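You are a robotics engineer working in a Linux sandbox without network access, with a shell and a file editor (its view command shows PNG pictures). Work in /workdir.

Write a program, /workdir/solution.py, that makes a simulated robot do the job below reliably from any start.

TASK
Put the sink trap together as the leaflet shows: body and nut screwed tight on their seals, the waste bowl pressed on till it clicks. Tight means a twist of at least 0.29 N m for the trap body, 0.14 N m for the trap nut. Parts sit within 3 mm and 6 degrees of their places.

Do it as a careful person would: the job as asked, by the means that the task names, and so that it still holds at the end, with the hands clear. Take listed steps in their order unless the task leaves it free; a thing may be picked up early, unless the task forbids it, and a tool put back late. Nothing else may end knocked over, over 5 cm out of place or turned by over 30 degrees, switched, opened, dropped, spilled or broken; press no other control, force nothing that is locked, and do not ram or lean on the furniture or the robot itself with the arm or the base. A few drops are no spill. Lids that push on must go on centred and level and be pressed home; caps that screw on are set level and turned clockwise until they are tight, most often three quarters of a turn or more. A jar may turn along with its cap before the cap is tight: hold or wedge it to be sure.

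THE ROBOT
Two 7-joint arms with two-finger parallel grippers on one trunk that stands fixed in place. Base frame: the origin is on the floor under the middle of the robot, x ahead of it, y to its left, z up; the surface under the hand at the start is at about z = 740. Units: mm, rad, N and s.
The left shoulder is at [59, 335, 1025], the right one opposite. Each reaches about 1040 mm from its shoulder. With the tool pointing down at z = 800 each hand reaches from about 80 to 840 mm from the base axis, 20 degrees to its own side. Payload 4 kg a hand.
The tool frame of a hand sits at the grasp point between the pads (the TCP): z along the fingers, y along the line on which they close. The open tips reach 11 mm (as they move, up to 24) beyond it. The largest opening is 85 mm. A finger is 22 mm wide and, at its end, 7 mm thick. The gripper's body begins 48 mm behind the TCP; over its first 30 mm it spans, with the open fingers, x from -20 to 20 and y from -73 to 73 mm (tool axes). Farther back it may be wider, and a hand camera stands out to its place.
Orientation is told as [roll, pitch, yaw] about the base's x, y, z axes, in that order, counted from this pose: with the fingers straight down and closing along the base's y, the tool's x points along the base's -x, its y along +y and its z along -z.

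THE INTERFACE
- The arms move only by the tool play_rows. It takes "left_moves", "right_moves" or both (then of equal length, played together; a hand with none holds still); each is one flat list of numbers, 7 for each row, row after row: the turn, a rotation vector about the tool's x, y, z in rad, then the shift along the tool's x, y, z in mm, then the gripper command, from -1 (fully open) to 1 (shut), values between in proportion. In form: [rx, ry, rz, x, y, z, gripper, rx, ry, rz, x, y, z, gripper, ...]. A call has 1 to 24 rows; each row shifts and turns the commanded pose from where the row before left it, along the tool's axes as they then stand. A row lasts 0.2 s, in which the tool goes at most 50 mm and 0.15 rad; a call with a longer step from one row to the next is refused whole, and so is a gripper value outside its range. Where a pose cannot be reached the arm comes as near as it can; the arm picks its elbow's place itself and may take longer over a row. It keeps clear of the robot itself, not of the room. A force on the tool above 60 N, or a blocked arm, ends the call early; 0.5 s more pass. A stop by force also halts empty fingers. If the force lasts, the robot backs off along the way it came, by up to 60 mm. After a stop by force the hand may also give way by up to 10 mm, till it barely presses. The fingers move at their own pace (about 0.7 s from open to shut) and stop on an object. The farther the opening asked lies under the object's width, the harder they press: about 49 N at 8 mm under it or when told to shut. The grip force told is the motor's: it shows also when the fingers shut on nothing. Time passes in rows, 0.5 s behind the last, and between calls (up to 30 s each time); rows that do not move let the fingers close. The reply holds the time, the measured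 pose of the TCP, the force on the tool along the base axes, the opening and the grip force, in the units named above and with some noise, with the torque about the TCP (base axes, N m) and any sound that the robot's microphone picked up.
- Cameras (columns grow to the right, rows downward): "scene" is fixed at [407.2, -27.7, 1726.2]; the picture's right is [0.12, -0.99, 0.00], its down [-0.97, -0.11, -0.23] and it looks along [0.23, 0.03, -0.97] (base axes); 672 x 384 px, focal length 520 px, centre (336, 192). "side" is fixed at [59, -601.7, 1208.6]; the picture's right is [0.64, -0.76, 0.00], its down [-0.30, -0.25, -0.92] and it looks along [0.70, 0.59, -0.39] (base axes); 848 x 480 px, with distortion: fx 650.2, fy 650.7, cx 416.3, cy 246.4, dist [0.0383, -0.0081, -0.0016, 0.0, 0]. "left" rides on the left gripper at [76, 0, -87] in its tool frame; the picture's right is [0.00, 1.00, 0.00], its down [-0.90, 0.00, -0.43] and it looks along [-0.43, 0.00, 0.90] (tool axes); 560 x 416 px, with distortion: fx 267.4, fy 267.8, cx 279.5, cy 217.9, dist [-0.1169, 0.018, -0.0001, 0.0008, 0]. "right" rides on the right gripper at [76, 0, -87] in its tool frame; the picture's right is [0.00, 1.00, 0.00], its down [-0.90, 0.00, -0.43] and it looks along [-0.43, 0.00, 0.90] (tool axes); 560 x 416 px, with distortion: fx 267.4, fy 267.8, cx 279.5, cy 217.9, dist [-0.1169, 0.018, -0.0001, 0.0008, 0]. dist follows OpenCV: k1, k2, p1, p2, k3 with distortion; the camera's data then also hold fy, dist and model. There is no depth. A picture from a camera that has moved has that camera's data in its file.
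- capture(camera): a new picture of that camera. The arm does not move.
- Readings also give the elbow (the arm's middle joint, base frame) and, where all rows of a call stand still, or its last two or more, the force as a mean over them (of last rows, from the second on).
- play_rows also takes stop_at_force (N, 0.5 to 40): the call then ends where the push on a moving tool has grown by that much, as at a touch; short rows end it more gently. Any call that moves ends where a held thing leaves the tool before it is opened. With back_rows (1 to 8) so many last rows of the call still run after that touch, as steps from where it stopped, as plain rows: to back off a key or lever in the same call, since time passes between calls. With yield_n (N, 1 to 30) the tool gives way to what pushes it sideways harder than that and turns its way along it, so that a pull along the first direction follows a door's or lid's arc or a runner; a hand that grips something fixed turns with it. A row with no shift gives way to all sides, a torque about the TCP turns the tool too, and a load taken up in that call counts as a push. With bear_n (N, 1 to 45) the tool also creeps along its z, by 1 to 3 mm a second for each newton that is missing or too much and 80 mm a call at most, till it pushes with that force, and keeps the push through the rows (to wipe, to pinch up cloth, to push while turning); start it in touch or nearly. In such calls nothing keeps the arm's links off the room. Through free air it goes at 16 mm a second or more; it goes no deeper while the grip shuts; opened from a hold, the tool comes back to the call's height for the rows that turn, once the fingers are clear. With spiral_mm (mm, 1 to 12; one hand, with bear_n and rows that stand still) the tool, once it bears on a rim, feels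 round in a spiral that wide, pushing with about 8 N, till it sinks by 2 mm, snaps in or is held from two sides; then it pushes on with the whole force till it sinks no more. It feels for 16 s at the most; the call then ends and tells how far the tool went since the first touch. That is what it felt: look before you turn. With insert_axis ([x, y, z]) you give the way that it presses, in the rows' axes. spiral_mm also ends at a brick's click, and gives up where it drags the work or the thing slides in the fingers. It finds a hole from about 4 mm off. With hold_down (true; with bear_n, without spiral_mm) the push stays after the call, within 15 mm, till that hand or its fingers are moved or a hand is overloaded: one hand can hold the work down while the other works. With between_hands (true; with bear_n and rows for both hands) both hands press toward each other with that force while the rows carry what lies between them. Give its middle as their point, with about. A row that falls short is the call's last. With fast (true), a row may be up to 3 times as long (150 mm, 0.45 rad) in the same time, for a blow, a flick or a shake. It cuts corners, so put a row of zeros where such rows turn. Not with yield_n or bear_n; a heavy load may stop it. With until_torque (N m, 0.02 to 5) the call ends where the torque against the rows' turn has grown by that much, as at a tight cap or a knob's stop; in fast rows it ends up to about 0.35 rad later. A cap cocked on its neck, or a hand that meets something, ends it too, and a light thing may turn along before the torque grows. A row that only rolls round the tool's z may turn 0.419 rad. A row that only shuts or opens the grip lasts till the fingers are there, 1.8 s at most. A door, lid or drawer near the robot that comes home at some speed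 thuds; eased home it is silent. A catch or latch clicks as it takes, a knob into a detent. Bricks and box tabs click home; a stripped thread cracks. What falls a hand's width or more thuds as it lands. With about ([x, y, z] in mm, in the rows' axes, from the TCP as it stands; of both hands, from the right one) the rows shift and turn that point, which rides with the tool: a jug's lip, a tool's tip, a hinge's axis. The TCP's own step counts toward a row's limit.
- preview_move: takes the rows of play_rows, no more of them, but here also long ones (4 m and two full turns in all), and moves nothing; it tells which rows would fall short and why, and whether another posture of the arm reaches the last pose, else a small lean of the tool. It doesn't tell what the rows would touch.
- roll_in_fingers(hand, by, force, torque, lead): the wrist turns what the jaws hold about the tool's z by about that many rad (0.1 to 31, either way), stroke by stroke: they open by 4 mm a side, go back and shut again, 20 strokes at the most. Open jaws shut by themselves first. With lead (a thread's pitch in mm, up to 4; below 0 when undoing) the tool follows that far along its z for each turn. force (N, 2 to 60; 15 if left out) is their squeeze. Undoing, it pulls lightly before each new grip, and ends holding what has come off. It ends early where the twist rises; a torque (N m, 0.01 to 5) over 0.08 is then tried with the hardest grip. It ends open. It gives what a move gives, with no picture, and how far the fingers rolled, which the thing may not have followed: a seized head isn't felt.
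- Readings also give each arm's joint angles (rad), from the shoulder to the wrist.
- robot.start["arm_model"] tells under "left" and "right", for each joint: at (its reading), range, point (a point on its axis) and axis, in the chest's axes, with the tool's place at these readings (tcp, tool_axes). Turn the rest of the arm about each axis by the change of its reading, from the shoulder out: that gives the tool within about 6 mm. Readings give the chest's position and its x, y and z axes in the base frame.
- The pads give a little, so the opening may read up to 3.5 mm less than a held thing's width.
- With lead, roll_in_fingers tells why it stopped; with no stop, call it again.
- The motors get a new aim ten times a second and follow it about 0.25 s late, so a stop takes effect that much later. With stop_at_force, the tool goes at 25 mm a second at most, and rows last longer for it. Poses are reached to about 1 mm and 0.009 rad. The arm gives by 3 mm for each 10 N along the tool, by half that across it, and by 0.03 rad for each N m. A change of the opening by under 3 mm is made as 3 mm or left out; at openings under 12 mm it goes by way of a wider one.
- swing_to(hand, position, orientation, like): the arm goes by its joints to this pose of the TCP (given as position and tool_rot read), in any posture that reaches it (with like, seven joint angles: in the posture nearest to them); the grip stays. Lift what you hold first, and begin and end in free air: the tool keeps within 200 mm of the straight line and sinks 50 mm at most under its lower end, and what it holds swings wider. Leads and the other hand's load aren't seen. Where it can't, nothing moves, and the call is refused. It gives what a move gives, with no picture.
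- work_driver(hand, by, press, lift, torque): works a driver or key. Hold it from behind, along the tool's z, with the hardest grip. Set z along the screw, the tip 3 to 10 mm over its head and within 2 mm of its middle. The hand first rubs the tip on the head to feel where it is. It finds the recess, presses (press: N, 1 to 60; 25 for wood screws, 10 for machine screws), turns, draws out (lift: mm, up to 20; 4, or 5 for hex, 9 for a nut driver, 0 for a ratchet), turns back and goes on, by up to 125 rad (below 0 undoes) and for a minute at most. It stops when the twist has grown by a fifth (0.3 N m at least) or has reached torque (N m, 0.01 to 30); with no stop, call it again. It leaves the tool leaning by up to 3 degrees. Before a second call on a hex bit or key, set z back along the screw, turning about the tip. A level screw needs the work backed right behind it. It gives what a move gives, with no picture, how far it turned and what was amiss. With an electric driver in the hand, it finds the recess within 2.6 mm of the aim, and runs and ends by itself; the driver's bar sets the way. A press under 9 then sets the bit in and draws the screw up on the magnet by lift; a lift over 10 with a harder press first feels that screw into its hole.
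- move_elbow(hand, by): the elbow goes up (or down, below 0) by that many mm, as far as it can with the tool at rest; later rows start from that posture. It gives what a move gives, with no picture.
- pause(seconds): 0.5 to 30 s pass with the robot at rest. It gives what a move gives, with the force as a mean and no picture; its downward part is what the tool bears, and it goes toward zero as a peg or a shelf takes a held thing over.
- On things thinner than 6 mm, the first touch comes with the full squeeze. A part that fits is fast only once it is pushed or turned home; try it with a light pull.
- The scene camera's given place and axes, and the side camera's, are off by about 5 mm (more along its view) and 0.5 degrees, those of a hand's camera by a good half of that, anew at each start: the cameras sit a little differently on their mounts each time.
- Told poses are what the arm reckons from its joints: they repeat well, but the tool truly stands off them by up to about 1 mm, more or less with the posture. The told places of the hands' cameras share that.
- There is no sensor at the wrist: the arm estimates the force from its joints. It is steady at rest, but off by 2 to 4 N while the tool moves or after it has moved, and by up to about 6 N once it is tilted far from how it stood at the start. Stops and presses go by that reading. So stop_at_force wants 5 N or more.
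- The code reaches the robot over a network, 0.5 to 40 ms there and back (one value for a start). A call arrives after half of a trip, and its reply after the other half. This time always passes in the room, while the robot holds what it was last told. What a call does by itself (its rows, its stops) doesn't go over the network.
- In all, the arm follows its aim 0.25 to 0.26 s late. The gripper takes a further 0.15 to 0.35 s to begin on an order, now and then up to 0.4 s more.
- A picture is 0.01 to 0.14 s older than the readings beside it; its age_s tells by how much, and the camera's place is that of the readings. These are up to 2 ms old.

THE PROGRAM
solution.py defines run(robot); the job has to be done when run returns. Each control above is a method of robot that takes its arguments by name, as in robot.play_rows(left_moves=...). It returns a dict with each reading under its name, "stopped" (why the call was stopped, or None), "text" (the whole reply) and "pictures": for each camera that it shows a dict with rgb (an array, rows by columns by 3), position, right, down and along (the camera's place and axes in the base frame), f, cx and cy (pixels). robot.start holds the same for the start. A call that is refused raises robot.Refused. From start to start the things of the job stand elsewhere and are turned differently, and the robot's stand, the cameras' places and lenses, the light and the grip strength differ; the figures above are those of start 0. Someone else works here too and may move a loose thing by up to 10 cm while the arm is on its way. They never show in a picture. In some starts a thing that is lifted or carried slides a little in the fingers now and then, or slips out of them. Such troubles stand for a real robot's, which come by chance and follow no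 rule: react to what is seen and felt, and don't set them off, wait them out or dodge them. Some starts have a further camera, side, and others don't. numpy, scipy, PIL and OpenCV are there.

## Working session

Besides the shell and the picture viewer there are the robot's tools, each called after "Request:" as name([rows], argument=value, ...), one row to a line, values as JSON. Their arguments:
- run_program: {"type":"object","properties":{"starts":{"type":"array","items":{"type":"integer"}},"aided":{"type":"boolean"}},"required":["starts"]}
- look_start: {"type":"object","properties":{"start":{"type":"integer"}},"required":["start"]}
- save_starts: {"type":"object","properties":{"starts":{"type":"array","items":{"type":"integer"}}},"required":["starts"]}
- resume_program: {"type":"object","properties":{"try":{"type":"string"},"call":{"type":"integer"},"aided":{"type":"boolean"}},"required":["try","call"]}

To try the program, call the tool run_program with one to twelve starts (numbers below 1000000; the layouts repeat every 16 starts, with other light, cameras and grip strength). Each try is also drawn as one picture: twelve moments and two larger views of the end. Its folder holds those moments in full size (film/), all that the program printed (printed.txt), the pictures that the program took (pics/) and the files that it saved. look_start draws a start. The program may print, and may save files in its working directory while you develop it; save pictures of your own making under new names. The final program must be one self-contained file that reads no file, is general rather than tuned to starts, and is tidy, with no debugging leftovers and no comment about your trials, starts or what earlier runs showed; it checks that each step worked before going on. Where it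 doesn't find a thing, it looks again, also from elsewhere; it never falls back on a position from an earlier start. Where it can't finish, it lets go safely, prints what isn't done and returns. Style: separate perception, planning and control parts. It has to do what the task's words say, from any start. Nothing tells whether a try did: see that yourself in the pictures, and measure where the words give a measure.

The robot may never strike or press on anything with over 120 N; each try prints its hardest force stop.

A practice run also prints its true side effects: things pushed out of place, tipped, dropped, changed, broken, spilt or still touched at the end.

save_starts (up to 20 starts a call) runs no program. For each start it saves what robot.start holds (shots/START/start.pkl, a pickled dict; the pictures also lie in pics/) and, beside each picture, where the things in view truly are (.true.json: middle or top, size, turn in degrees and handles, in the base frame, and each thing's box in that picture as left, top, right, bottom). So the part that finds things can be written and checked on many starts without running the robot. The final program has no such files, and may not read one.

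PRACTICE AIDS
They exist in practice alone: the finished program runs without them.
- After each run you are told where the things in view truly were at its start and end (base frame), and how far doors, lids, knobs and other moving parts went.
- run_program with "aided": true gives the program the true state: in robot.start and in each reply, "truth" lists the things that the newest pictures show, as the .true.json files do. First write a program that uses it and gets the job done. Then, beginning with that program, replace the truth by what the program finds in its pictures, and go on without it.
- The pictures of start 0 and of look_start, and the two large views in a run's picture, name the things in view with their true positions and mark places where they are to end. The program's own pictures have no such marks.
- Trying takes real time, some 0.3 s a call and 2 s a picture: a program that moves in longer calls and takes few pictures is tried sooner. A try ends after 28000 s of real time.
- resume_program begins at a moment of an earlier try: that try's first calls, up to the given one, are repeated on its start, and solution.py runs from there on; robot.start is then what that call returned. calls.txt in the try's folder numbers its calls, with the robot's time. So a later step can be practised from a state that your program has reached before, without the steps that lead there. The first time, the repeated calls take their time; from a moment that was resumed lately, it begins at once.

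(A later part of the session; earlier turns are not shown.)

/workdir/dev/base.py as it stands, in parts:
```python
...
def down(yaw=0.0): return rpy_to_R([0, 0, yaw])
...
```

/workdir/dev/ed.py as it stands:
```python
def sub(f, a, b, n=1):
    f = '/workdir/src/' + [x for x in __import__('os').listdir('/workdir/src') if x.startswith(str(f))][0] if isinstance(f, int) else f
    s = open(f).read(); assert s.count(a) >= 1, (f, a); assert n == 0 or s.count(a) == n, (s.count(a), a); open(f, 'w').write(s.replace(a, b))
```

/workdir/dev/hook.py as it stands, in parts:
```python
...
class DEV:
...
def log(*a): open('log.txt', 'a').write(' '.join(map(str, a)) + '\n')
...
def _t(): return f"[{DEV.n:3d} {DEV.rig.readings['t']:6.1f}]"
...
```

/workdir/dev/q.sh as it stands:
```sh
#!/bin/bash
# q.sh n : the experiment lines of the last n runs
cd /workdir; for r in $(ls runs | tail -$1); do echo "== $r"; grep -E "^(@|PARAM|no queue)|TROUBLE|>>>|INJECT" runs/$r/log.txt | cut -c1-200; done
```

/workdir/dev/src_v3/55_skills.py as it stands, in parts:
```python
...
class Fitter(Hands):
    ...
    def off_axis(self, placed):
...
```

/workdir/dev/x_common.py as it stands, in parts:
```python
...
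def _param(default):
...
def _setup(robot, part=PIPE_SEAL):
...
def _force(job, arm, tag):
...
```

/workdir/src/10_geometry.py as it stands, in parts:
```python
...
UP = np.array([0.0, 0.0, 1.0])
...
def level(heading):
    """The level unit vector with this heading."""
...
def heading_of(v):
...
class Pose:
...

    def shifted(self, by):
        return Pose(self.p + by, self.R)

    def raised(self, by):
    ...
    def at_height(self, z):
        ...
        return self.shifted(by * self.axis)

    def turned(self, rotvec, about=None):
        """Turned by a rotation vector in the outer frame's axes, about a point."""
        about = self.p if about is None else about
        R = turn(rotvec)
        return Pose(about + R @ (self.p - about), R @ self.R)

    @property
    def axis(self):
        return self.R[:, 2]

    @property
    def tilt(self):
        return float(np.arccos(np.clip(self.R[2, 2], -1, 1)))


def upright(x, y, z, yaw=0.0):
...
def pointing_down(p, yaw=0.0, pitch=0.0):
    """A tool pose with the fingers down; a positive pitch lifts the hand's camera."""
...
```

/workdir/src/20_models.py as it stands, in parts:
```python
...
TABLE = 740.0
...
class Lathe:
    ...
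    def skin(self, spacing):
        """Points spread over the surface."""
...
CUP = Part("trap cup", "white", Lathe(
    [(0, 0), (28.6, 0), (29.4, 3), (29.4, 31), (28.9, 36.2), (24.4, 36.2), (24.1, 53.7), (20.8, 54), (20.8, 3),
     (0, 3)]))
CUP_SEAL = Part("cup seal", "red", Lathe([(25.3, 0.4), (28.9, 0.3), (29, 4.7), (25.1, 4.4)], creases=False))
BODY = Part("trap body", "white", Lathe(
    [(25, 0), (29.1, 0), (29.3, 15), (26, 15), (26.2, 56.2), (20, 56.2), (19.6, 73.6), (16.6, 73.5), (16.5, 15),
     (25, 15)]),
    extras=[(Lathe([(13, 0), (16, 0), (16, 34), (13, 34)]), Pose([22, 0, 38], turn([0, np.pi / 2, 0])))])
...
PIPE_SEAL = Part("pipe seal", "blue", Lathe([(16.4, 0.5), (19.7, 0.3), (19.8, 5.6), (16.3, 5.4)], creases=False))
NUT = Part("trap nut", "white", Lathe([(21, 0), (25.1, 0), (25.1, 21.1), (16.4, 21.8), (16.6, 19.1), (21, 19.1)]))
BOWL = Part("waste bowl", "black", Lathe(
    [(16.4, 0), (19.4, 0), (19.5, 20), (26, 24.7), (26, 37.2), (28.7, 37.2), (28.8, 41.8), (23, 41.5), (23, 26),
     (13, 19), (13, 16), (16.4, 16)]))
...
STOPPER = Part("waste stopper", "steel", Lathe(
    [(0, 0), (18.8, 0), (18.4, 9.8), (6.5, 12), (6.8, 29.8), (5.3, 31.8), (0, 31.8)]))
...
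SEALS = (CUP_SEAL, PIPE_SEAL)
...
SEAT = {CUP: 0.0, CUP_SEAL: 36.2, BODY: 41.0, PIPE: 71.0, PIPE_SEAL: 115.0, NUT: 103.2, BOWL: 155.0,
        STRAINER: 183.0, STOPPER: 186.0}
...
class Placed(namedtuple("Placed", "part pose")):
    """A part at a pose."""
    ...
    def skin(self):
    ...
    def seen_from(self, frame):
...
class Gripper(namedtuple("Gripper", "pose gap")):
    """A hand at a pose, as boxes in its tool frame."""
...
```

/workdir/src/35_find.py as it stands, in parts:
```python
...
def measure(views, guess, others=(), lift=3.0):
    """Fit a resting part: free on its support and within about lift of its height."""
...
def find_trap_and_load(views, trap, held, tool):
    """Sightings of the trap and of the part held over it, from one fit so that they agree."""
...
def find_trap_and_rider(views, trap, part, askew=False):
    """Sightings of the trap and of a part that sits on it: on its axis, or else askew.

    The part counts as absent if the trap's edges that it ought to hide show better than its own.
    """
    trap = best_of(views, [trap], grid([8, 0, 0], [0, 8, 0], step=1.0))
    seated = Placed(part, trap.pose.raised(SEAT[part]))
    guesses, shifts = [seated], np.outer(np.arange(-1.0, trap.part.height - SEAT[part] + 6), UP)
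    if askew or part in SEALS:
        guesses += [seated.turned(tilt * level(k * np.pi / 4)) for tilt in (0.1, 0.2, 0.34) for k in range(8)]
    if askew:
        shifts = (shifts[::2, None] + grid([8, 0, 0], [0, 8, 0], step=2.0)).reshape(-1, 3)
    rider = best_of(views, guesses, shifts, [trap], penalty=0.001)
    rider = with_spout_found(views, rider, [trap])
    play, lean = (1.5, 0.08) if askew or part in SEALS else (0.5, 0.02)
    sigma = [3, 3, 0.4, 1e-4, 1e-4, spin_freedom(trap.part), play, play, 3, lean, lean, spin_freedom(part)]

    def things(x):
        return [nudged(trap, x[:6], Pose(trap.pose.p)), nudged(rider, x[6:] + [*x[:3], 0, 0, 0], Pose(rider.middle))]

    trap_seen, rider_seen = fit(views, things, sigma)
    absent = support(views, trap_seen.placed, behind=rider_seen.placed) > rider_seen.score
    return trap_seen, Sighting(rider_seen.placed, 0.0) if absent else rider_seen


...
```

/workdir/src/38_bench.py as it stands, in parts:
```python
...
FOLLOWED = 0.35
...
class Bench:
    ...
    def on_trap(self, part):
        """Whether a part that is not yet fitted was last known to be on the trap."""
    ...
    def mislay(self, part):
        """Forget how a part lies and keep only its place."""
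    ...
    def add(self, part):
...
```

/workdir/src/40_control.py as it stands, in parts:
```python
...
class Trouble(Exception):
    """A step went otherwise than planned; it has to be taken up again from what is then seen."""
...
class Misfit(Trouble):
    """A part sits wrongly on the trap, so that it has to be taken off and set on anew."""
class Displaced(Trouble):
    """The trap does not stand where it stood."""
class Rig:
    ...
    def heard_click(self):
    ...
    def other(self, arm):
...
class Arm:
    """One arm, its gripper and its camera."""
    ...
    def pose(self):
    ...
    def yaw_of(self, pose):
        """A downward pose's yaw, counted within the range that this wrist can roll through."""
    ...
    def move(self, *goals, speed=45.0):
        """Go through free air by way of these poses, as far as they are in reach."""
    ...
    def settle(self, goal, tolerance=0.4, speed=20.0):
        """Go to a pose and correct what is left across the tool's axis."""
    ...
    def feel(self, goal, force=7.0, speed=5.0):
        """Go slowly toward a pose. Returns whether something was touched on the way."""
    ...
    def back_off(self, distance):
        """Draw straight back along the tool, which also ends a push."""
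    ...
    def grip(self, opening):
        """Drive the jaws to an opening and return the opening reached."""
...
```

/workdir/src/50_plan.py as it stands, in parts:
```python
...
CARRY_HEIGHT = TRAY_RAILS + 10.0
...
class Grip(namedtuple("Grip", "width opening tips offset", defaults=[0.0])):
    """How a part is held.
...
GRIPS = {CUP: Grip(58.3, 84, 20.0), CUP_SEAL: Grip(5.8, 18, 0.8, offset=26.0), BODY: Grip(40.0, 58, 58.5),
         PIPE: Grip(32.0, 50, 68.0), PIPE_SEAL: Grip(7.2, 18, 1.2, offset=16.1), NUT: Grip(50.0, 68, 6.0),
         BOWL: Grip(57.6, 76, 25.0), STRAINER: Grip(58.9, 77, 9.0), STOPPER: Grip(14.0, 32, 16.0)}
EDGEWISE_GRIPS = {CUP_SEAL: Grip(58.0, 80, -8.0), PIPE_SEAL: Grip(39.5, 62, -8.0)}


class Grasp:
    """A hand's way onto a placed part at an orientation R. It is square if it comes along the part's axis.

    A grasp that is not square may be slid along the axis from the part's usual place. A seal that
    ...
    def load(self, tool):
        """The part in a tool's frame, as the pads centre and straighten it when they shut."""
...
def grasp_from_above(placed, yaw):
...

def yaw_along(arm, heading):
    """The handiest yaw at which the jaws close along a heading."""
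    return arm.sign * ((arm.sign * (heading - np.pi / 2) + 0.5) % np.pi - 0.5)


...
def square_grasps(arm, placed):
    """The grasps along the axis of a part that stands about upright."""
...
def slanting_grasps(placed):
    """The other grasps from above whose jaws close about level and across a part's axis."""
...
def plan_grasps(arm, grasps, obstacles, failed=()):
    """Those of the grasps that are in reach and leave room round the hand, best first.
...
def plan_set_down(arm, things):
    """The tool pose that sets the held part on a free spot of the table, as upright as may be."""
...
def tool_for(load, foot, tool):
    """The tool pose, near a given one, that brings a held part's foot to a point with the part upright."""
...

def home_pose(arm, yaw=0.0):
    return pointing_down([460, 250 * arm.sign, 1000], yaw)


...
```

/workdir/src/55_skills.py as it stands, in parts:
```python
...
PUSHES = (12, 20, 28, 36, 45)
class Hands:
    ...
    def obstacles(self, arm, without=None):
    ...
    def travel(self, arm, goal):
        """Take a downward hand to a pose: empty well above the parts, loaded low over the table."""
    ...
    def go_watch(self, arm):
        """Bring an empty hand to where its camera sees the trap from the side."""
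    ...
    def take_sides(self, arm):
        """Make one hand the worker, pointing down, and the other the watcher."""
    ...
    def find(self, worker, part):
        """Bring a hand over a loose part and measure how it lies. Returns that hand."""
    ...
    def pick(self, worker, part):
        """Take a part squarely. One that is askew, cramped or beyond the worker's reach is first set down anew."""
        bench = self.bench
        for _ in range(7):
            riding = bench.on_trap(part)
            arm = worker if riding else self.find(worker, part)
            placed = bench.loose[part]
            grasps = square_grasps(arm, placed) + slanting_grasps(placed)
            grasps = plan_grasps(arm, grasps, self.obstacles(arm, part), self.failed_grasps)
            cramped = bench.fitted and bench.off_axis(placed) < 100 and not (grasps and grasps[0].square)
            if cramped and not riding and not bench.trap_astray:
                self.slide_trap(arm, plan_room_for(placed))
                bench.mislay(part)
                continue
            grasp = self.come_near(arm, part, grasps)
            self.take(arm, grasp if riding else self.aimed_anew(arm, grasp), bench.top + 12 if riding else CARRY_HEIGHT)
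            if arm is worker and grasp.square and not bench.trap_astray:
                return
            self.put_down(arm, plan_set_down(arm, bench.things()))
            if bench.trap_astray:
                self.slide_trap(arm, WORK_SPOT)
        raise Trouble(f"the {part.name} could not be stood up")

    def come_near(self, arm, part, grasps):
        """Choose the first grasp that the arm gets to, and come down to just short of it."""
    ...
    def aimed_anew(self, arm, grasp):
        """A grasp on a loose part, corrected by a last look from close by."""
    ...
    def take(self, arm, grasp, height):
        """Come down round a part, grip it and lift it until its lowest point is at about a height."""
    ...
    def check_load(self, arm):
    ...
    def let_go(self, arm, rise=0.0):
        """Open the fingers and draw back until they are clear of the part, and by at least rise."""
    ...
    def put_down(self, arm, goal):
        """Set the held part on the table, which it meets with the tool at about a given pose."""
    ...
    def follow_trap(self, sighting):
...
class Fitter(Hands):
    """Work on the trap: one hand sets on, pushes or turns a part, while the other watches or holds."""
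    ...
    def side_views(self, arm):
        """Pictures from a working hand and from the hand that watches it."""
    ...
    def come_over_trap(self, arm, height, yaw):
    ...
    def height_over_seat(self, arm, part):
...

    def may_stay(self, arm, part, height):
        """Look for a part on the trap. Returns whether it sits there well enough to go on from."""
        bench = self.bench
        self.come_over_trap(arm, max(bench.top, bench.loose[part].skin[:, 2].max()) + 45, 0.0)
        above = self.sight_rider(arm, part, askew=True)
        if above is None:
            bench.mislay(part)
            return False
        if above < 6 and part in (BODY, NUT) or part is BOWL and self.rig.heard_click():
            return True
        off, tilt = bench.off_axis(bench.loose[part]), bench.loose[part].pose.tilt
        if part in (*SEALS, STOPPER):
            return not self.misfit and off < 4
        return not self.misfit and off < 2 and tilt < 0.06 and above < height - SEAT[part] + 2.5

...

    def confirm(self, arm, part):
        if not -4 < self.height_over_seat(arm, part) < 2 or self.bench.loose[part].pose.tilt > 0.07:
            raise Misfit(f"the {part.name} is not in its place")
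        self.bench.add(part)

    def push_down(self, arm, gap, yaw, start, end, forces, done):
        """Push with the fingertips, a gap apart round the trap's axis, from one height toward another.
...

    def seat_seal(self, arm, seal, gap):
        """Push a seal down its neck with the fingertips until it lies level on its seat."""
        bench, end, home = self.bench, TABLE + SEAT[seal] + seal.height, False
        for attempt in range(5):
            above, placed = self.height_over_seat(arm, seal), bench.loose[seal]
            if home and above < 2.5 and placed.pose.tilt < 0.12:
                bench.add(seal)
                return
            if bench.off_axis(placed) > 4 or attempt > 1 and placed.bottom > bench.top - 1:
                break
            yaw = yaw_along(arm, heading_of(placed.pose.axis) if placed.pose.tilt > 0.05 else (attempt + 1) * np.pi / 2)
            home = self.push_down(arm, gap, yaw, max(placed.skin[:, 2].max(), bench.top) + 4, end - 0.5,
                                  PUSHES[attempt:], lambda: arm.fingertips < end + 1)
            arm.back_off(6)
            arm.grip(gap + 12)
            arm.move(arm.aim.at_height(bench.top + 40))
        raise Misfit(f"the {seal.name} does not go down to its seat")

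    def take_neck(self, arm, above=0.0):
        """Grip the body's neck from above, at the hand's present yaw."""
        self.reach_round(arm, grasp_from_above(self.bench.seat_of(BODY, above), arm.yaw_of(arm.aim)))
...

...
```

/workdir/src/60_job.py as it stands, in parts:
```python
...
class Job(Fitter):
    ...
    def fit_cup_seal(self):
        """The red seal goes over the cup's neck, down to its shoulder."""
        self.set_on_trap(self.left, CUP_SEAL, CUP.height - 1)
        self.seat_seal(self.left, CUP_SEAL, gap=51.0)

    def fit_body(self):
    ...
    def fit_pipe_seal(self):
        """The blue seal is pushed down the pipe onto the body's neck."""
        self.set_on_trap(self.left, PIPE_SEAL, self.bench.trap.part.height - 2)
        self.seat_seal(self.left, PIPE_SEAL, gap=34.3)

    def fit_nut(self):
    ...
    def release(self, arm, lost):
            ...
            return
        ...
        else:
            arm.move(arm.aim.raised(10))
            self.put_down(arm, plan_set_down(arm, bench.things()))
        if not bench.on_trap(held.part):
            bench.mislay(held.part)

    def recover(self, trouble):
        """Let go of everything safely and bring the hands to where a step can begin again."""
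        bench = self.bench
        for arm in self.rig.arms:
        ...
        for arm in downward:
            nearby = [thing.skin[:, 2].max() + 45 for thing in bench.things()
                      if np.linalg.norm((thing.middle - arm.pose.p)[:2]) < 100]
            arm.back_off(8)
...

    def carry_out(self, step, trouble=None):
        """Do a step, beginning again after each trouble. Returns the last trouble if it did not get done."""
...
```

```bash
cd /workdir; cp -r src dev/src_v5; cat > /tmp/e1.py <<'EOF'
exec(open('/workdir/dev/ed.py').read())
sub(35, """        guesses += [seated.turned(tilt * level(k * np.pi / 4)) for tilt in (0.1, 0.2, 0.34) for k in range(8)]
""", """        tilts = (0.1, 0.2, 0.34, 0.5, 0.68) if part in SEALS else (0.1, 0.2, 0.34)
        guesses += [seated.turned(tilt * level(k * np.pi / 4)) for tilt in tilts for k in range(8)]
""")
sub(20, """    def shifted(self, by):
        return Placed(self.part, self.pose.shifted(by))
""", """    @property
    def top(self):
        return self.skin[:, 2].max()

    def shifted(self, by):
        return Placed(self.part, self.pose.shifted(by))
""")
sub(50, """def yaw_along(arm, heading):
""", """def grasp_off_rim(arm, seal, trap):
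    \"\"\"The grasp on the raised side of a seal that is caught on the trap's rim, with the fingertips over the rim.\"\"\"
    raised = heading_of(trap.pose.p - seal.middle - 30 * seal.pose.axis)
    middle = seal.middle - (1 - seal.pose.axis[2]) * GRIPS[seal.part].offset * level(raised)
    yaw = np.clip(arm.sign * arm.yaw_of(pointing_down(UP, raised - np.pi / 2)), -0.4, 5.2)
    return grasp_from_above(Placed(seal.part, upright(*middle[:2], TABLE + trap.part.height + 0.3)), arm.sign * yaw)


def yaw_along(arm, heading):
""")
sub(50, """EDGEWISE_GRIPS = {CUP_SEAL: Grip(58.0, 80, -8.0), PIPE_SEAL: Grip(39.5, 62, -8.0)}
""", """EDGEWISE_GRIPS = {CUP_SEAL: Grip(58.0, 80, -8.0), PIPE_SEAL: Grip(39.5, 62, -8.0)}

# How far off its neck's axis a seal still goes on, and the fingertips' gaps for pushing it over the rim and down.
SealPush = namedtuple("SealPush", "play rim_gap neck_gap")
SEAL_PUSHES = {CUP_SEAL: SealPush(2.0, 42.5, 51.0), PIPE_SEAL: SealPush(1.2, 24.0, 34.3)}
""")
sub(55, """            riding = bench.on_trap(part)
            arm = worker if riding else self.find(worker, part)
""", """            arm = self.find(worker, part)
""")
sub(55, "if cramped and not riding and not bench.trap_astray:", "if cramped and not bench.trap_astray:")
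sub(55, """            grasp = self.come_near(arm, part, grasps)
            self.take(arm, grasp if riding else self.aimed_anew(arm, grasp), bench.top + 12 if riding else CARRY_HEIGHT)
""", """            grasp = self.come_near(arm, part, grasps)
            self.take(arm, self.aimed_anew(arm, grasp), CARRY_HEIGHT)
""")
s = open('/workdir/src/55_skills.py').read()
a, b = s.index("    def may_stay(self"), s.index("    def confirm(self")
s = s[:a] + '''    def on_rim(self, seal):
        return self.bench.loose[seal].top > self.bench.top + 1.5

    def caught(self, seal):
        """Whether a seal lies so far askew on the trap's rim that a push would jam it."""
        placed = self.bench.loose[seal]
        return self.on_rim(seal) and (self.bench.off_axis(placed) > SEAL_PUSHES[seal].play or placed.pose.tilt > 0.26)

    def may_stay(self, arm, part, height):
        """Look for a part on the trap. Returns whether it sits there well enough to go on from."""
        bench = self.bench
        self.come_over_trap(arm, max(bench.top, bench.loose[part].top) + 45, 0.0)
        above = self.sight_rider(arm, part, askew=True)
        if above is None:
            bench.mislay(part)
            return False
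        if above < 6 and part in (BODY, NUT) or part is BOWL and self.rig.heard_click():
            return True
        if part in SEALS:
            return not (self.caught(part) or self.misfit and self.on_rim(part))
        off, tilt = bench.off_axis(bench.loose[part]), bench.loose[part].pose.tilt
        if part is STOPPER:
            return not self.misfit and off < 4
        return not self.misfit and off < 2 and tilt < 0.06 and above < height - SEAT[part] + 2.5

    def lift_off(self, arm, part):
        """Take a part that sits wrongly off the trap again. One that is held askew is set down on the table."""
        bench, placed = self.bench, self.bench.loose[part]
        if part in SEALS:
            grasps = [grasp_off_rim(arm, placed, bench.trap)]
        else:
            grasps = square_grasps(arm, placed) + slanting_grasps(placed)
            grasps = plan_grasps(arm, grasps, self.obstacles(arm, part), self.failed_grasps)
        grasp = self.come_near(arm, part, grasps)
        self.take(arm, grasp, bench.top + 12)
        views, lifted = self.side_views(arm), bench.trap.shifted(arm.pose.p - grasp.pose.p)
        if measure(views, lifted, [arm.held]).score > max(FOLLOWED, measure(views, bench.trap, [arm.held]).score):
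            arm.feel(grasp.pose.raised(-1.0))
            self.let_go(arm)
            raise Displaced(f"the trap came up with the {part.name}")
        if not grasp.square:
            self.put_down(arm, plan_set_down(arm, bench.things()))

    def set_on_trap(self, arm, part, height=None, force=8.0):
        """Fetch a part and set it on the trap with its foot at a height, unless it sits there already.

        A seal is let go just over the rim, which the finger inside it would otherwise drag aside.
        """
        bench = self.bench
        if bench.on_trap(part) and self.may_stay(arm, part, height):
            return
        if bench.on_trap(part):
            self.lift_off(arm, part)
        elif part in bench.loose:
            self.take_sides(arm)
        if not arm.load:
            self.pick(arm, part)
        if part in SEALS:
            self.line_up(arm, height=1.0, tolerance=0.35)
        else:
            self.line_up(arm, height=4.0, tolerance=0.65)
            self.lower_onto(arm, height, force)
        self.let_go(arm, max(bench.top, arm.held.top) + 36 - arm.pose.p[2])

    def sight_load(self, arm):
        """See how the held part hangs over the trap. Returns how far its foot is off the trap's axis."""
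        self.check_load(arm)
        trap, held = find_trap_and_load(self.side_views(arm), self.bench.trap, arm.held, arm.pose)
        self.follow_trap(trap)
        if held.score < FOLLOWED:
            raise Trouble(f"the {arm.load.part.name} does not sit in the fingers as it should")
        arm.load = held.placed.seen_from(arm.pose)
        return np.linalg.norm((held.placed.pose.p - self.bench.base.p)[:2])

    def line_up(self, arm, height, tolerance):
        """Bring the held part onto the trap's axis, at a height over its top."""
        self.travel(arm, plan_over_trap(arm, self.bench.trap, 14.0))
        self.go_watch(self.rig.other(arm))
        self.sight_load(arm)
        for attempt in range(6):
            arm.settle(plan_over_trap(arm, self.bench.trap, height), tolerance=0.6 * tolerance + 0.1)
            if self.sight_load(arm) < tolerance + 0.06 * attempt:
                return

    def lower_onto(self, arm, height, force):
        """Lower the held part along the trap's axis until its foot is at a height over the table."""
        start, goal = arm.aim, arm.aim.raised(TABLE + height - arm.held.pose.p[2])
        inside = goal.p[2] + min(6.0, 0.75 * (self.bench.trap.part.height - height))
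        if arm.feel(goal.raised(-2.0), speed=2.0):
            arm.bear(force)
        if arm.pose.p[2] > inside:
            arm.bear(force + 4, rows=10, spiral_mm=3)
        if arm.pose.p[2] > inside:
            arm.back_off(start.p[2] - arm.pose.p[2] + 5)
            raise Trouble(f"the {arm.load.part.name} does not go into its place")

''' + s[b:]
a, b = s.index("    def seat_seal(self"), s.index("    def take_neck(self")
s = s[:a] + '''    def seat_seal(self, arm, seal):
        """Push a seal with the fingertips, first flush with the rim and then down the neck, level onto its seat."""
        bench, gaps, end, home = self.bench, SEAL_PUSHES[seal], TABLE + SEAT[seal] + seal.height, False
        for attempt in range(6):
            above, placed = self.height_over_seat(arm, seal), bench.loose[seal]
            if home and above < 2.5 and placed.pose.tilt < 0.12:
                bench.add(seal)
                return
            if self.caught(seal) or attempt > 1 and self.on_rim(seal):
                break
            yaw = yaw_along(arm, heading_of(placed.pose.axis) if placed.pose.tilt > 0.05 else attempt * np.pi / 2)
            if self.on_rim(seal):
                self.push_down(arm, gaps.rim_gap, yaw, placed.top + 4, bench.top - 1, PUSHES[:3],
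                               lambda: arm.fingertips < bench.top + 0.7)
            else:
                home = self.push_down(arm, gaps.neck_gap, yaw, bench.top + 4, end - 0.5, PUSHES[attempt // 2:],
                                      lambda: arm.fingertips < end + 1)
            arm.back_off(6)
            arm.grip(gaps.neck_gap + 12)
            arm.move(arm.aim.at_height(bench.top + 40))
        raise Misfit(f"the {seal.name} does not go down to its seat")

''' + s[b:]
open('/workdir/src/55_skills.py', 'w').write(s)
sub(50, """def home_pose(arm, yaw=0.0):
""", """def plan_over_trap(arm, trap, height):
    \"\"\"The tool pose that holds the load upright at a height over the trap, with the fingers clear of its top.\"\"\"
    top = trap.pose.raised(trap.part.height).p
    goal = tool_for(arm.load, top + height * UP, pointing_down(top))
    return goal.raised(max(top[2] + 2.0 - Gripper(goal, arm.gap).skin[:, 2].min(), 0.0))


def home_pose(arm, yaw=0.0):
""")
sub(60, """        self.set_on_trap(self.left, CUP_SEAL, CUP.height - 1)
        self.seat_seal(self.left, CUP_SEAL, gap=51.0)
""", """        self.set_on_trap(self.left, CUP_SEAL)
        self.seat_seal(self.left, CUP_SEAL)
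""")
sub(60, """        self.set_on_trap(self.left, PIPE_SEAL, self.bench.trap.part.height - 2)
        self.seat_seal(self.left, PIPE_SEAL, gap=34.3)
""", """        self.set_on_trap(self.left, PIPE_SEAL)
        self.seat_seal(self.left, PIPE_SEAL)
""")
sub(60, "nearby = [thing.skin[:, 2].max() + 45 for thing in bench.things()\n                      if np.linalg.norm((thing.middle - arm.pose.p)[:2]) < 100]",
        "nearby = [it.top + 45 for it in bench.things() if np.linalg.norm((it.middle - arm.pose.p)[:2]) < 100]")
sub(60, """        else:
            arm.move(arm.aim.raised(10))
            self.put_down(arm, plan_set_down(arm, bench.things()))
""", """        else:
            try:
                arm.move(arm.aim.raised(10))
                self.put_down(arm, plan_set_down(arm, bench.things()))
            except Trouble:
                # The part has met something or is gone; pressing on would do no good.
                self.let_go(arm)
""")
EOF
python3 /tmp/e1.py && cat > dev/x_seal3.py <<'EOF'

_plan_over = plan_over_trap; _BIAS = [np.zeros(3)]
def plan_over_trap(arm, trap, height): return _plan_over(arm, trap, height).shifted(_BIAS[0])
_sl = Fitter.sight_load
def sight_load(self, arm):
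    _sl(self, arm); d = arm.held.pose.p - self.bench.base.p
    log('@  held', (d - [0, 0, self.bench.trap.part.height]).round(2).tolist(), 'tilt', round(np.degrees(arm.held.pose.tilt), 1), 'tips', round(arm.fingertips - self.bench.top, 2), 'gap', arm.gap)
    return np.linalg.norm((d - _BIAS[0])[:2])
Fitter.sight_load = sight_load
_sr = Fitter.sight_rider
def sight_rider(self, arm, part, askew=False):
    a = _sr(self, arm, part, askew); b = self.bench
    if a is None: log('@  rider not seen'); return a
    p = b.loose[part]; t = DEV.truth.get(part.name, {})
    log('@  rider', (p.middle - b.base.p - [0, 0, b.trap.part.height]).round(2).tolist(), 'tilt', round(np.degrees(p.pose.tilt), 1), 'to', round(np.degrees(heading_of(p.pose.axis))), 'true', t.get('centre'), t.get('tilt')); return a
Fitter.sight_rider = sight_rider
_bear = Arm.bear
def bear(self, force, *a, **k): _bear(self, force, *a, **k); _force(DEV.job, self, f'  push {force}')
Arm.bear = bear
def _run(robot):
    P = _param([dict(bias=[0, 0])]); part = CUP_SEAL if P.get('red') else PIPE_SEAL
    job, arm, b = _setup(robot, part); _BIAS[0] = np.array([*P['bias'], 0.0])
    if 'play' in P: SEAL_PUSHES[part] = SEAL_PUSHES[part]._replace(play=P['play'])
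    job.line_up(arm, 1.0, 0.35); job.let_go(arm, 25); _BIAS[0] = np.zeros(3)
    log('@ RESULT', job.carry_out(job.fit_cup_seal if P.get('red') else job.fit_pipe_seal), _t())
EOF
echo '[{"bias":[0,1.7]},{"bias":[0,2.7]},{"bias":[2.2,0]},{"bias":[0,1.7],"play":2.0},{"bias":[-2,-2]}]' > dev/queue.json
S="runs/055_start105/state_fit_pipe_seal_286.pkl runs/055_start104/state_fit_pipe_seal_294.pkl runs/055_start107/state_fit_pipe_seal_310.pkl"; python3 dev/build.py dev $S dev/x_common.py dev/x_seal3.py
```

```text
(no output)
```

Request:
resume_program(try="055_start105", call=281, aided=true)

```text
start 105: the program ran to its end; ended at 738 s after 350 calls; force stops 0; side effects: none; picture: runs/066_start105/film.png
truly, at the start (base frame, mm): trap cup middle [587.0, 71.0, 767.0], turned 73.0 degrees; cup seal middle [547.0, 267.0, 754.0], turned -77.0 degrees; dip pipe middle [648.0, 276.0, 794.0], turned -77.0 degrees; pipe seal middle [526.0, 361.0, 755.0], turned -77.0 degrees; waste strainer middle [636.0, -116.0, 752.0], turned -97.0 degrees; waste stopper middle [529.0, -198.0, 760.0], turned -97.0 degrees; trap body middle [619.0, 366.0, 781.0], turned -77.0 degrees; trap nut middle [541.0, -102.0, 755.0], turned -97.0 degrees; waste bowl middle [625.0, -208.0, 765.0], turned -97.0 degrees; parts tray middle [583.0, 325.0, 746.0], turned -77.0 degrees; parts tray middle [583.0, -156.0, 746.0], turned -97.0 degrees
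truly, at the end (base frame, mm): trap cup middle [428.0, 13.0, 767.0], turned 42.0 degrees; cup seal middle [428.0, 12.0, 779.0], turned -114.0 degrees; dip pipe middle [428.0, 13.0, 861.0], turned 109.0 degrees; pipe seal middle [428.0, 11.0, 912.0], turned 110.0 degrees; waste strainer middle [636.0, -116.0, 752.0], turned -97.0 degrees; waste stopper middle [529.0, -198.0, 760.0], turned -97.0 degrees; trap body middle [422.0, 1.0, 818.0], turned -116.0 degrees; trap nut middle [541.0, -102.0, 755.0], turned -97.0 degrees; waste bowl middle [625.0, -208.0, 765.0], turned -97.0 degrees; parts tray middle [583.0, -156.0, 746.0], turned -97.0 degrees; parts tray middle [583.0, 325.0, 746.0], turned -77.0 degrees
fit pipe seal: the pipe seal does not go down to its seat
fit pipe seal: the pipe seal does not go down to its seat
fit pipe seal: the pipe seal does not go down to its seat
fit pipe seal: the pipe seal does not go down to its seat
fit pipe seal: the pipe seal does not go down to its seat
fit pipe seal: the pipe seal does not go down to its seat
fit pipe seal: the pipe seal does not go down to its seat
fit pipe seal: the pipe seal does not go down to its seat
```

Request:
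resume_program(try="055_start104", call=289, aided=true)

```text
start 104: the program ran to its end; ended at 618 s after 119 calls; force stops 0; side effects: none; picture: runs/067_start104/film.png
truly, at the start (base frame, mm): trap cup middle [632.0, -28.0, 767.0], turned -149.0 degrees; cup seal middle [571.0, 190.0, 754.0], turned -109.0 degrees; dip pipe middle [662.0, 145.0, 794.0], turned -109.0 degrees; pipe seal middle [602.0, 281.0, 755.0], turned -109.0 degrees; waste strainer middle [678.0, -196.0, 752.0], turned -85.0 degrees; waste stopper middle [590.0, -297.0, 760.0], turned -85.0 degrees; trap body middle [684.0, 237.0, 781.0], turned -109.0 degrees; trap nut middle [582.0, -201.0, 755.0], turned -85.0 degrees; waste bowl middle [686.0, -287.0, 765.0], turned -85.0 degrees; parts tray middle [634.0, -245.0, 746.0], turned -85.0 degrees; parts tray middle [632.0, 220.0, 746.0], turned -109.0 degrees
truly, at the end (base frame, mm): trap cup middle [420.0, 0.0, 767.0], turned -127.0 degrees; cup seal middle [422.0, 0.0, 779.0], turned -85.0 degrees; dip pipe middle [421.0, 0.0, 861.0], turned -112.0 degrees; pipe seal middle [421.0, -1.0, 858.0], turned 81.0 degrees; waste strainer middle [678.0, -196.0, 752.0], turned -85.0 degrees; waste stopper middle [590.0, -297.0, 760.0], turned -85.0 degrees; trap body middle [421.0, -13.0, 818.0], turned -90.0 degrees; trap nut middle [582.0, -201.0, 755.0], turned -85.0 degrees; waste bowl middle [686.0, -287.0, 765.0], turned -85.0 degrees; parts tray middle [634.0, -245.0, 746.0], turned -85.0 degrees; parts tray middle [632.0, 220.0, 746.0], turned -109.0 degrees
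fit pipe seal: the trap is not where it was
```

Request:
resume_program(try="055_start107", call=305, aided=true)

```text
start 107: the program ran to its end; ended at 901 s after 254 calls; force stops 1, the hardest at 84 N; side effects: none; picture: runs/068_start107/film.png
truly, at the start (base frame, mm): trap cup middle [652.0, 49.0, 767.0], turned -21.0 degrees; cup seal middle [647.0, 170.0, 754.0], turned -95.0 degrees; dip pipe middle [745.0, 147.0, 794.0], turned -95.0 degrees; pipe seal middle [655.0, 265.0, 755.0], turned -95.0 degrees; waste strainer middle [738.0, -168.0, 752.0], turned -84.0 degrees; waste stopper middle [652.0, -271.0, 760.0], turned -84.0 degrees; trap body middle [746.0, 242.0, 781.0], turned -95.0 degrees; trap nut middle [642.0, -175.0, 755.0], turned -84.0 degrees; waste bowl middle [747.0, -259.0, 765.0], turned -84.0 degrees; parts tray middle [695.0, -218.0, 746.0], turned -84.0 degrees
truly, at the end (base frame, mm): trap cup middle [522.0, 355.0, 769.0], turned 48.0 degrees; cup seal middle [510.0, 356.0, 769.0], turned 83.0 degrees; dip pipe middle [376.0, 238.0, 759.0], turned 161.0 degrees; pipe seal middle [376.0, 255.0, 760.0], turned 180.0 degrees; waste strainer middle [738.0, -168.0, 752.0], turned -84.0 degrees; waste stopper middle [652.0, -271.0, 760.0], turned -84.0 degrees; trap body middle [473.0, 373.0, 765.0], turned 83.0 degrees; trap nut middle [642.0, -175.0, 755.0], turned -84.0 degrees; waste bowl middle [747.0, -259.0, 765.0], turned -84.0 degrees; parts tray middle [699.0, 213.0, 746.0], turned -95.0 degrees; parts tray middle [695.0, -218.0, 746.0], turned -84.0 degrees
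fit pipe seal: the pipe seal does not sit in the fingers as it should
fit pipe seal: the pipe seal does not go down to its seat
fit pipe seal: the pipe seal does not sit in the fingers as it should
fit pipe seal: the trap is not where it was
fit pipe seal: the trap is not where it was
fit pipe seal: the pipe seal is no longer where it was
fit pipe seal: the trap is not where it was
fit pipe seal: the pipe seal is no longer where it was
```

```bash
cd /workdir; dev/q.sh 3
```

```text
== 066_start105
PARAM {'bias': [0, 1.7]}
@  held [-0.24, 1.76, 13.69] tilt 0.9 tips 15.24 gap 6.8
@  held [0.5, 1.68, 0.68] tilt 0.9 tips 2.64 gap 6.8
@  held [0.11, 1.87, 0.6] tilt 0.4 tips 2.86 gap 6.8
@  rider [0.04, 1.74, 0.54] tilt 3.5 to 99 true [420.0, 2.0, 912.0] 3
@  held [-1.49, -1.31, 11.69] tilt 0.4 tips 15.23 gap 7.2
@  held [-0.89, -1.12, 1.68] tilt 0.3 tips 4.63 gap 7.2
@  held [0.24, -1.29, 1.15] tilt 0.5 tips 3.73 gap 7.2
@  held [-0.34, -0.01, 0.95] tilt 0.6 tips 3.44 gap 7.2
@  rider [-0.46, -1.86, 0.7] tilt 3.7 to -110 true [420.0, 2.0, 912.0] 3
[338  516.2] >>> fit pipe seal: the pipe seal does not go down to its seat
@  rider [-0.73, -1.79, 0.56] tilt 3.2 to -100 true [420.0, 2.0, 912.0] 3
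@  held [0.57, -1.2, 11.33] tilt 0.6 tips 14.73 gap 7.2
@  held [-0.86, -0.68, 1.6] tilt 0.5 tips 4.43 gap 7.2
@  held [-0.59, 0.22, 1.43] tilt 1.1 tips 4.13 gap 7.2
@  held [-0.58, 1.33, 1.04] tilt 0.1 tips 3.25 gap 7.2
@  held [-0.69, 0.97, 0.47] tilt 0.2 tips 2.85 gap 7.2
@  held [-1.16, 0.92, 0.84] tilt 0.2 tips 3.24 gap 7.2
@  held [-0.18, 0.28, 2.22] tilt 0.2 tips 4.74 gap 7.2
@  rider [0.26, -1.93, 0.67] tilt 2.9 to -83 true [425.0, 0.0, 912.0] 3
[393  556.4] >>> fit pipe seal: the pipe seal does not go down to its seat
@  rider [0.24, -2.02, 0.56] tilt 2.8 to -83 true [425.0, 0.0, 912.0] 3
@  held [0.24, -1.83, 11.67] tilt 0.6 tips 15.64 gap 6.8
@  held [0.1, -1.32, 1.23] tilt 1.0 tips 4.34 gap 6.8
@  held [-0.08, 0.21, 1.58] tilt 0.2 tips 4.74 gap 6.8
@  rider [0.32, -1.97, 0.69] tilt 3.0 to -96 true [424.0, 2.0, 912.0] 3
[425  581.0] >>> fit pipe seal: the pipe seal does not go down to its seat
@  rider [0.23, -2.13, 0.56] tilt 2.8 to -90 true [424.0, 2.0, 912.0] 3
@  held [0.75, -2.35, 11.87] tilt 0.9 tips 15.63 gap 7.2
@  held [0.35, -1.32, 1.14] tilt 1.2 tips 4.53 gap 7.2
@  held [-0.72, 0.51, 1.45] tilt 0.7 tips 4.24 gap 7.2
@  held [-0.75, 0.87, 1.4] tilt 0.1 tips 3.96 gap 7.2
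@  held [-0.71, 0.73, 1.23] tilt 0.2 tips 3.56 gap 7.2
@  held [-0.6, 1.34, 1.74] tilt 0.0 tips 4.16 gap 7.2
@  held [-0.02, 0.69, 2.17] tilt 0.5 tips 5.16 gap 7.2
@  rider [0.12, -2.03, 0.64] tilt 2.9 to -91 true [426.0, 0.0, 912.0] 3
[484  622.8] >>> fit pipe seal: the pipe seal does not go down to its seat
@  rider [0.08, -2.07, 0.58] tilt 2.8 to -92 true [426.0, 0.0, 912.0] 3
@  held [0.2, -1.84, 11.96] tilt 2.4 tips 15.03 gap 7.2
@  held [-0.19, -0.11, 0.68] tilt 0.6 tips 3.34 gap 7.2
@  rider [0.02, -1.73, 0.62] tilt 2.8 to -92 true [426.0, 3.0, 912.0] 3
[510  643.6] >>> fit pipe seal: the pipe seal does not go down to its seat
@  rider [-0.04, -1.77, 0.55] tilt 2.6 to -88 true [426.0, 3.0, 912.0] 3
@  held [0.56, -1.93, 11.34] tilt 0.6 tips 15.13 gap 7.2
@  held [-0.21, -0.71, 1.93] tilt 1.2 tips 4.83 gap 7.2
@  held [-0.97, 0.73, 1.34] tilt 0.4 tips 3.44 gap 7.2
@  held [-1.05, 0.76, 1.72] tilt 0.2 tips 4.25 gap 7.2
@  held [-0.54, 0.41, 1.33] tilt 0.3 tips 3.35 gap 7.2
@  held [-1.15, -0.0, 0.1] tilt 0.6 tips 2.55 gap 7.2
@  held [-0.45, 0.63, 2.19] tilt 0.3 tips 4.25 gap 7.2
@  rider [0.08, -2.08, 0.82] tilt 2.7 to -97 true [429.0, 3.0, 912.0] 3
[570  687.3] >>> fit pipe seal: the pipe seal does not go down to its seat
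@  rider [0.06, -2.06, 0.69] tilt 2.6 to -84 true [429.0, 3.0, 912.0] 3
@  held [0.07, -2.42, 12.1] tilt 1.7 tips 15.74 gap 6.8
@  held [0.17, -0.49, 1.46] tilt 0.9 tips 4.65 gap 6.8
@  held [-0.35, 0.19, 0.93] tilt 0.3 tips 3.66 gap 6.8
@  rider [0.15, -1.93, 1.08] tilt 3.4 to -104 true [429.0, 6.0, 912.0] 3
[599  710.0] >>> fit pipe seal: the pipe seal does not go down to its seat
@  rider [0.01, -1.97, 0.73] tilt 2.7 to -86 true [429.0, 6.0, 912.0] 3
@  held [0.59, -2.11, 11.56] tilt 0.7 tips 15.64 gap 6.8
@  held [-0.19, -1.96, 0.99] tilt 1.0 tips 4.94 gap 6.8
@  held [0.34, -0.26, 1.14] tilt 0.9 tips 4.74 gap 6.8
@  held [-0.15, 0.08, 1.47] tilt 1.0 tips 4.85 gap 6.8
@  rider [0.12, -1.67, 0.93] tilt 3.2 to -100 true [428.0, 11.0, 912.0] 3
[636  738.0] >>> fit pipe seal: the pipe seal does not go down to its seat
@ RESULT the pipe seal does not go down to its seat [636  738.0]
== 067_start104
PARAM {'bias': [0, 2.7]}
@  held [-2.21, 1.98, 14.87] tilt 1.7 tips 15.23 gap 7.3
@  held [-0.35, 3.16, 1.57] tilt 1.4 tips 2.84 gap 7.3
@  held [0.5, 2.89, 0.92] tilt 0.2 tips 1.73 gap 7.3
@  held [-0.05, 2.74, 2.69] tilt 0.3 tips 3.03 gap 7.3
@  rider [1.02, 5.24, -0.95] tilt 31.5 to 88 true [422.0, 4.0, 908.0] 39
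[333  493.7] >>> fit pipe seal: the trap is not where it was
@  held [0.15, 0.49, 14.53] tilt 0.9 tips 15.64 gap 6.8
@  held [0.07, 0.12, 1.17] tilt 0.6 tips 2.24 gap 6.8
@  rider [0.34, 0.17, 0.67] tilt 2.4 to -81 true [421.0, 0.0, 912.0] 2
@    push 12 pos [421.7, -0.7, 934.9] tips -0.03 F [-1.7, 1.2, 11.2] gap 24.0
@  rider [0.56, 0.07, -3.39] tilt 0.7 to -109 true [421.0, -1.0, 908.0] 1
@    push 12 pos [421.6, -0.6, 930.9] tips -3.21 F [0.3, 0.7, 10.2] gap 34.3
@    push 20 pos [422.0, -0.6, 908.0] tips -26.11 F [-2.4, 1.4, 10.5] gap 34.3
@    push 28 pos [421.6, -1.3, 883.4] tips -50.57 F [-4.0, 4.6, 29.1] gap 35.6
@  rider [0.34, -0.18, -54.0] tilt 1.9 to 91 true [421.0, -1.0, 858.0] 0
@ RESULT None [413  618.4]
== 068_start107
PARAM {'bias': [2.2, 0]}
@  held [5.25, -4.3, 15.09] tilt 1.3 tips 15.63 gap 7.2
@  held [1.85, -0.05, 1.53] tilt 0.4 tips 2.44 gap 7.2
@  held [2.22, 0.06, 0.78] tilt 0.1 tips 2.15 gap 7.2
@  rider [1.83, 2.08, -0.28] tilt 30.2 to 7 true [424.0, 1.0, 909.0] 32
[340  524.5] >>> fit pipe seal: the pipe seal does not sit in the fingers as it should
@  held [0.76, 0.31, 13.99] tilt 0.4 tips 15.73 gap 7.2
@  held [0.29, -0.57, 0.44] tilt 0.5 tips 2.23 gap 7.2
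@  held [-0.3, 0.08, 1.1] tilt 0.4 tips 3.33 gap 7.2
@  rider [0.27, -0.71, -3.74] tilt 18.1 to -72 true [421.0, -1.0, 908.0] 18
[378  574.9] >>> fit pipe seal: the pipe seal does not go down to its seat
@  rider [0.34, -0.77, -3.7] tilt 17.8 to -73 true [421.0, -1.0, 908.0] 18
@  held [3.59, -2.6, 2.86] tilt 4.4 tips 15.23 gap 7.2
@  held [7.55, -3.03, 1.63] tilt 0.3 tips 14.2 gap 7.2
@  held [5.63, -3.49, 0.79] tilt 0.4 tips 13.59 gap 7.2
@  held [6.39, -3.17, 1.3] tilt 0.4 tips 14.01 gap 7.2
@  held [6.55, -2.98, 1.1] tilt 0.6 tips 13.8 gap 7.2
@  held [6.24, -2.67, 0.94] tilt 0.6 tips 13.9 gap 7.2
[420  606.0] >>> fit pipe seal: the pipe seal does not sit in the fingers as it should
[432  626.6] >>> fit pipe seal: the trap is not where it was
[507  788.3] >>> fit pipe seal: the trap is not where it was
[530  833.3] >>> fit pipe seal: the pipe seal is no longer where it was
[538  846.2] >>> fit pipe seal: the trap is not where it was
[564  900.8] >>> fit pipe seal: the pipe seal is no longer where it was
@ RESULT the pipe seal is no longer where it was [564  900.8]
```

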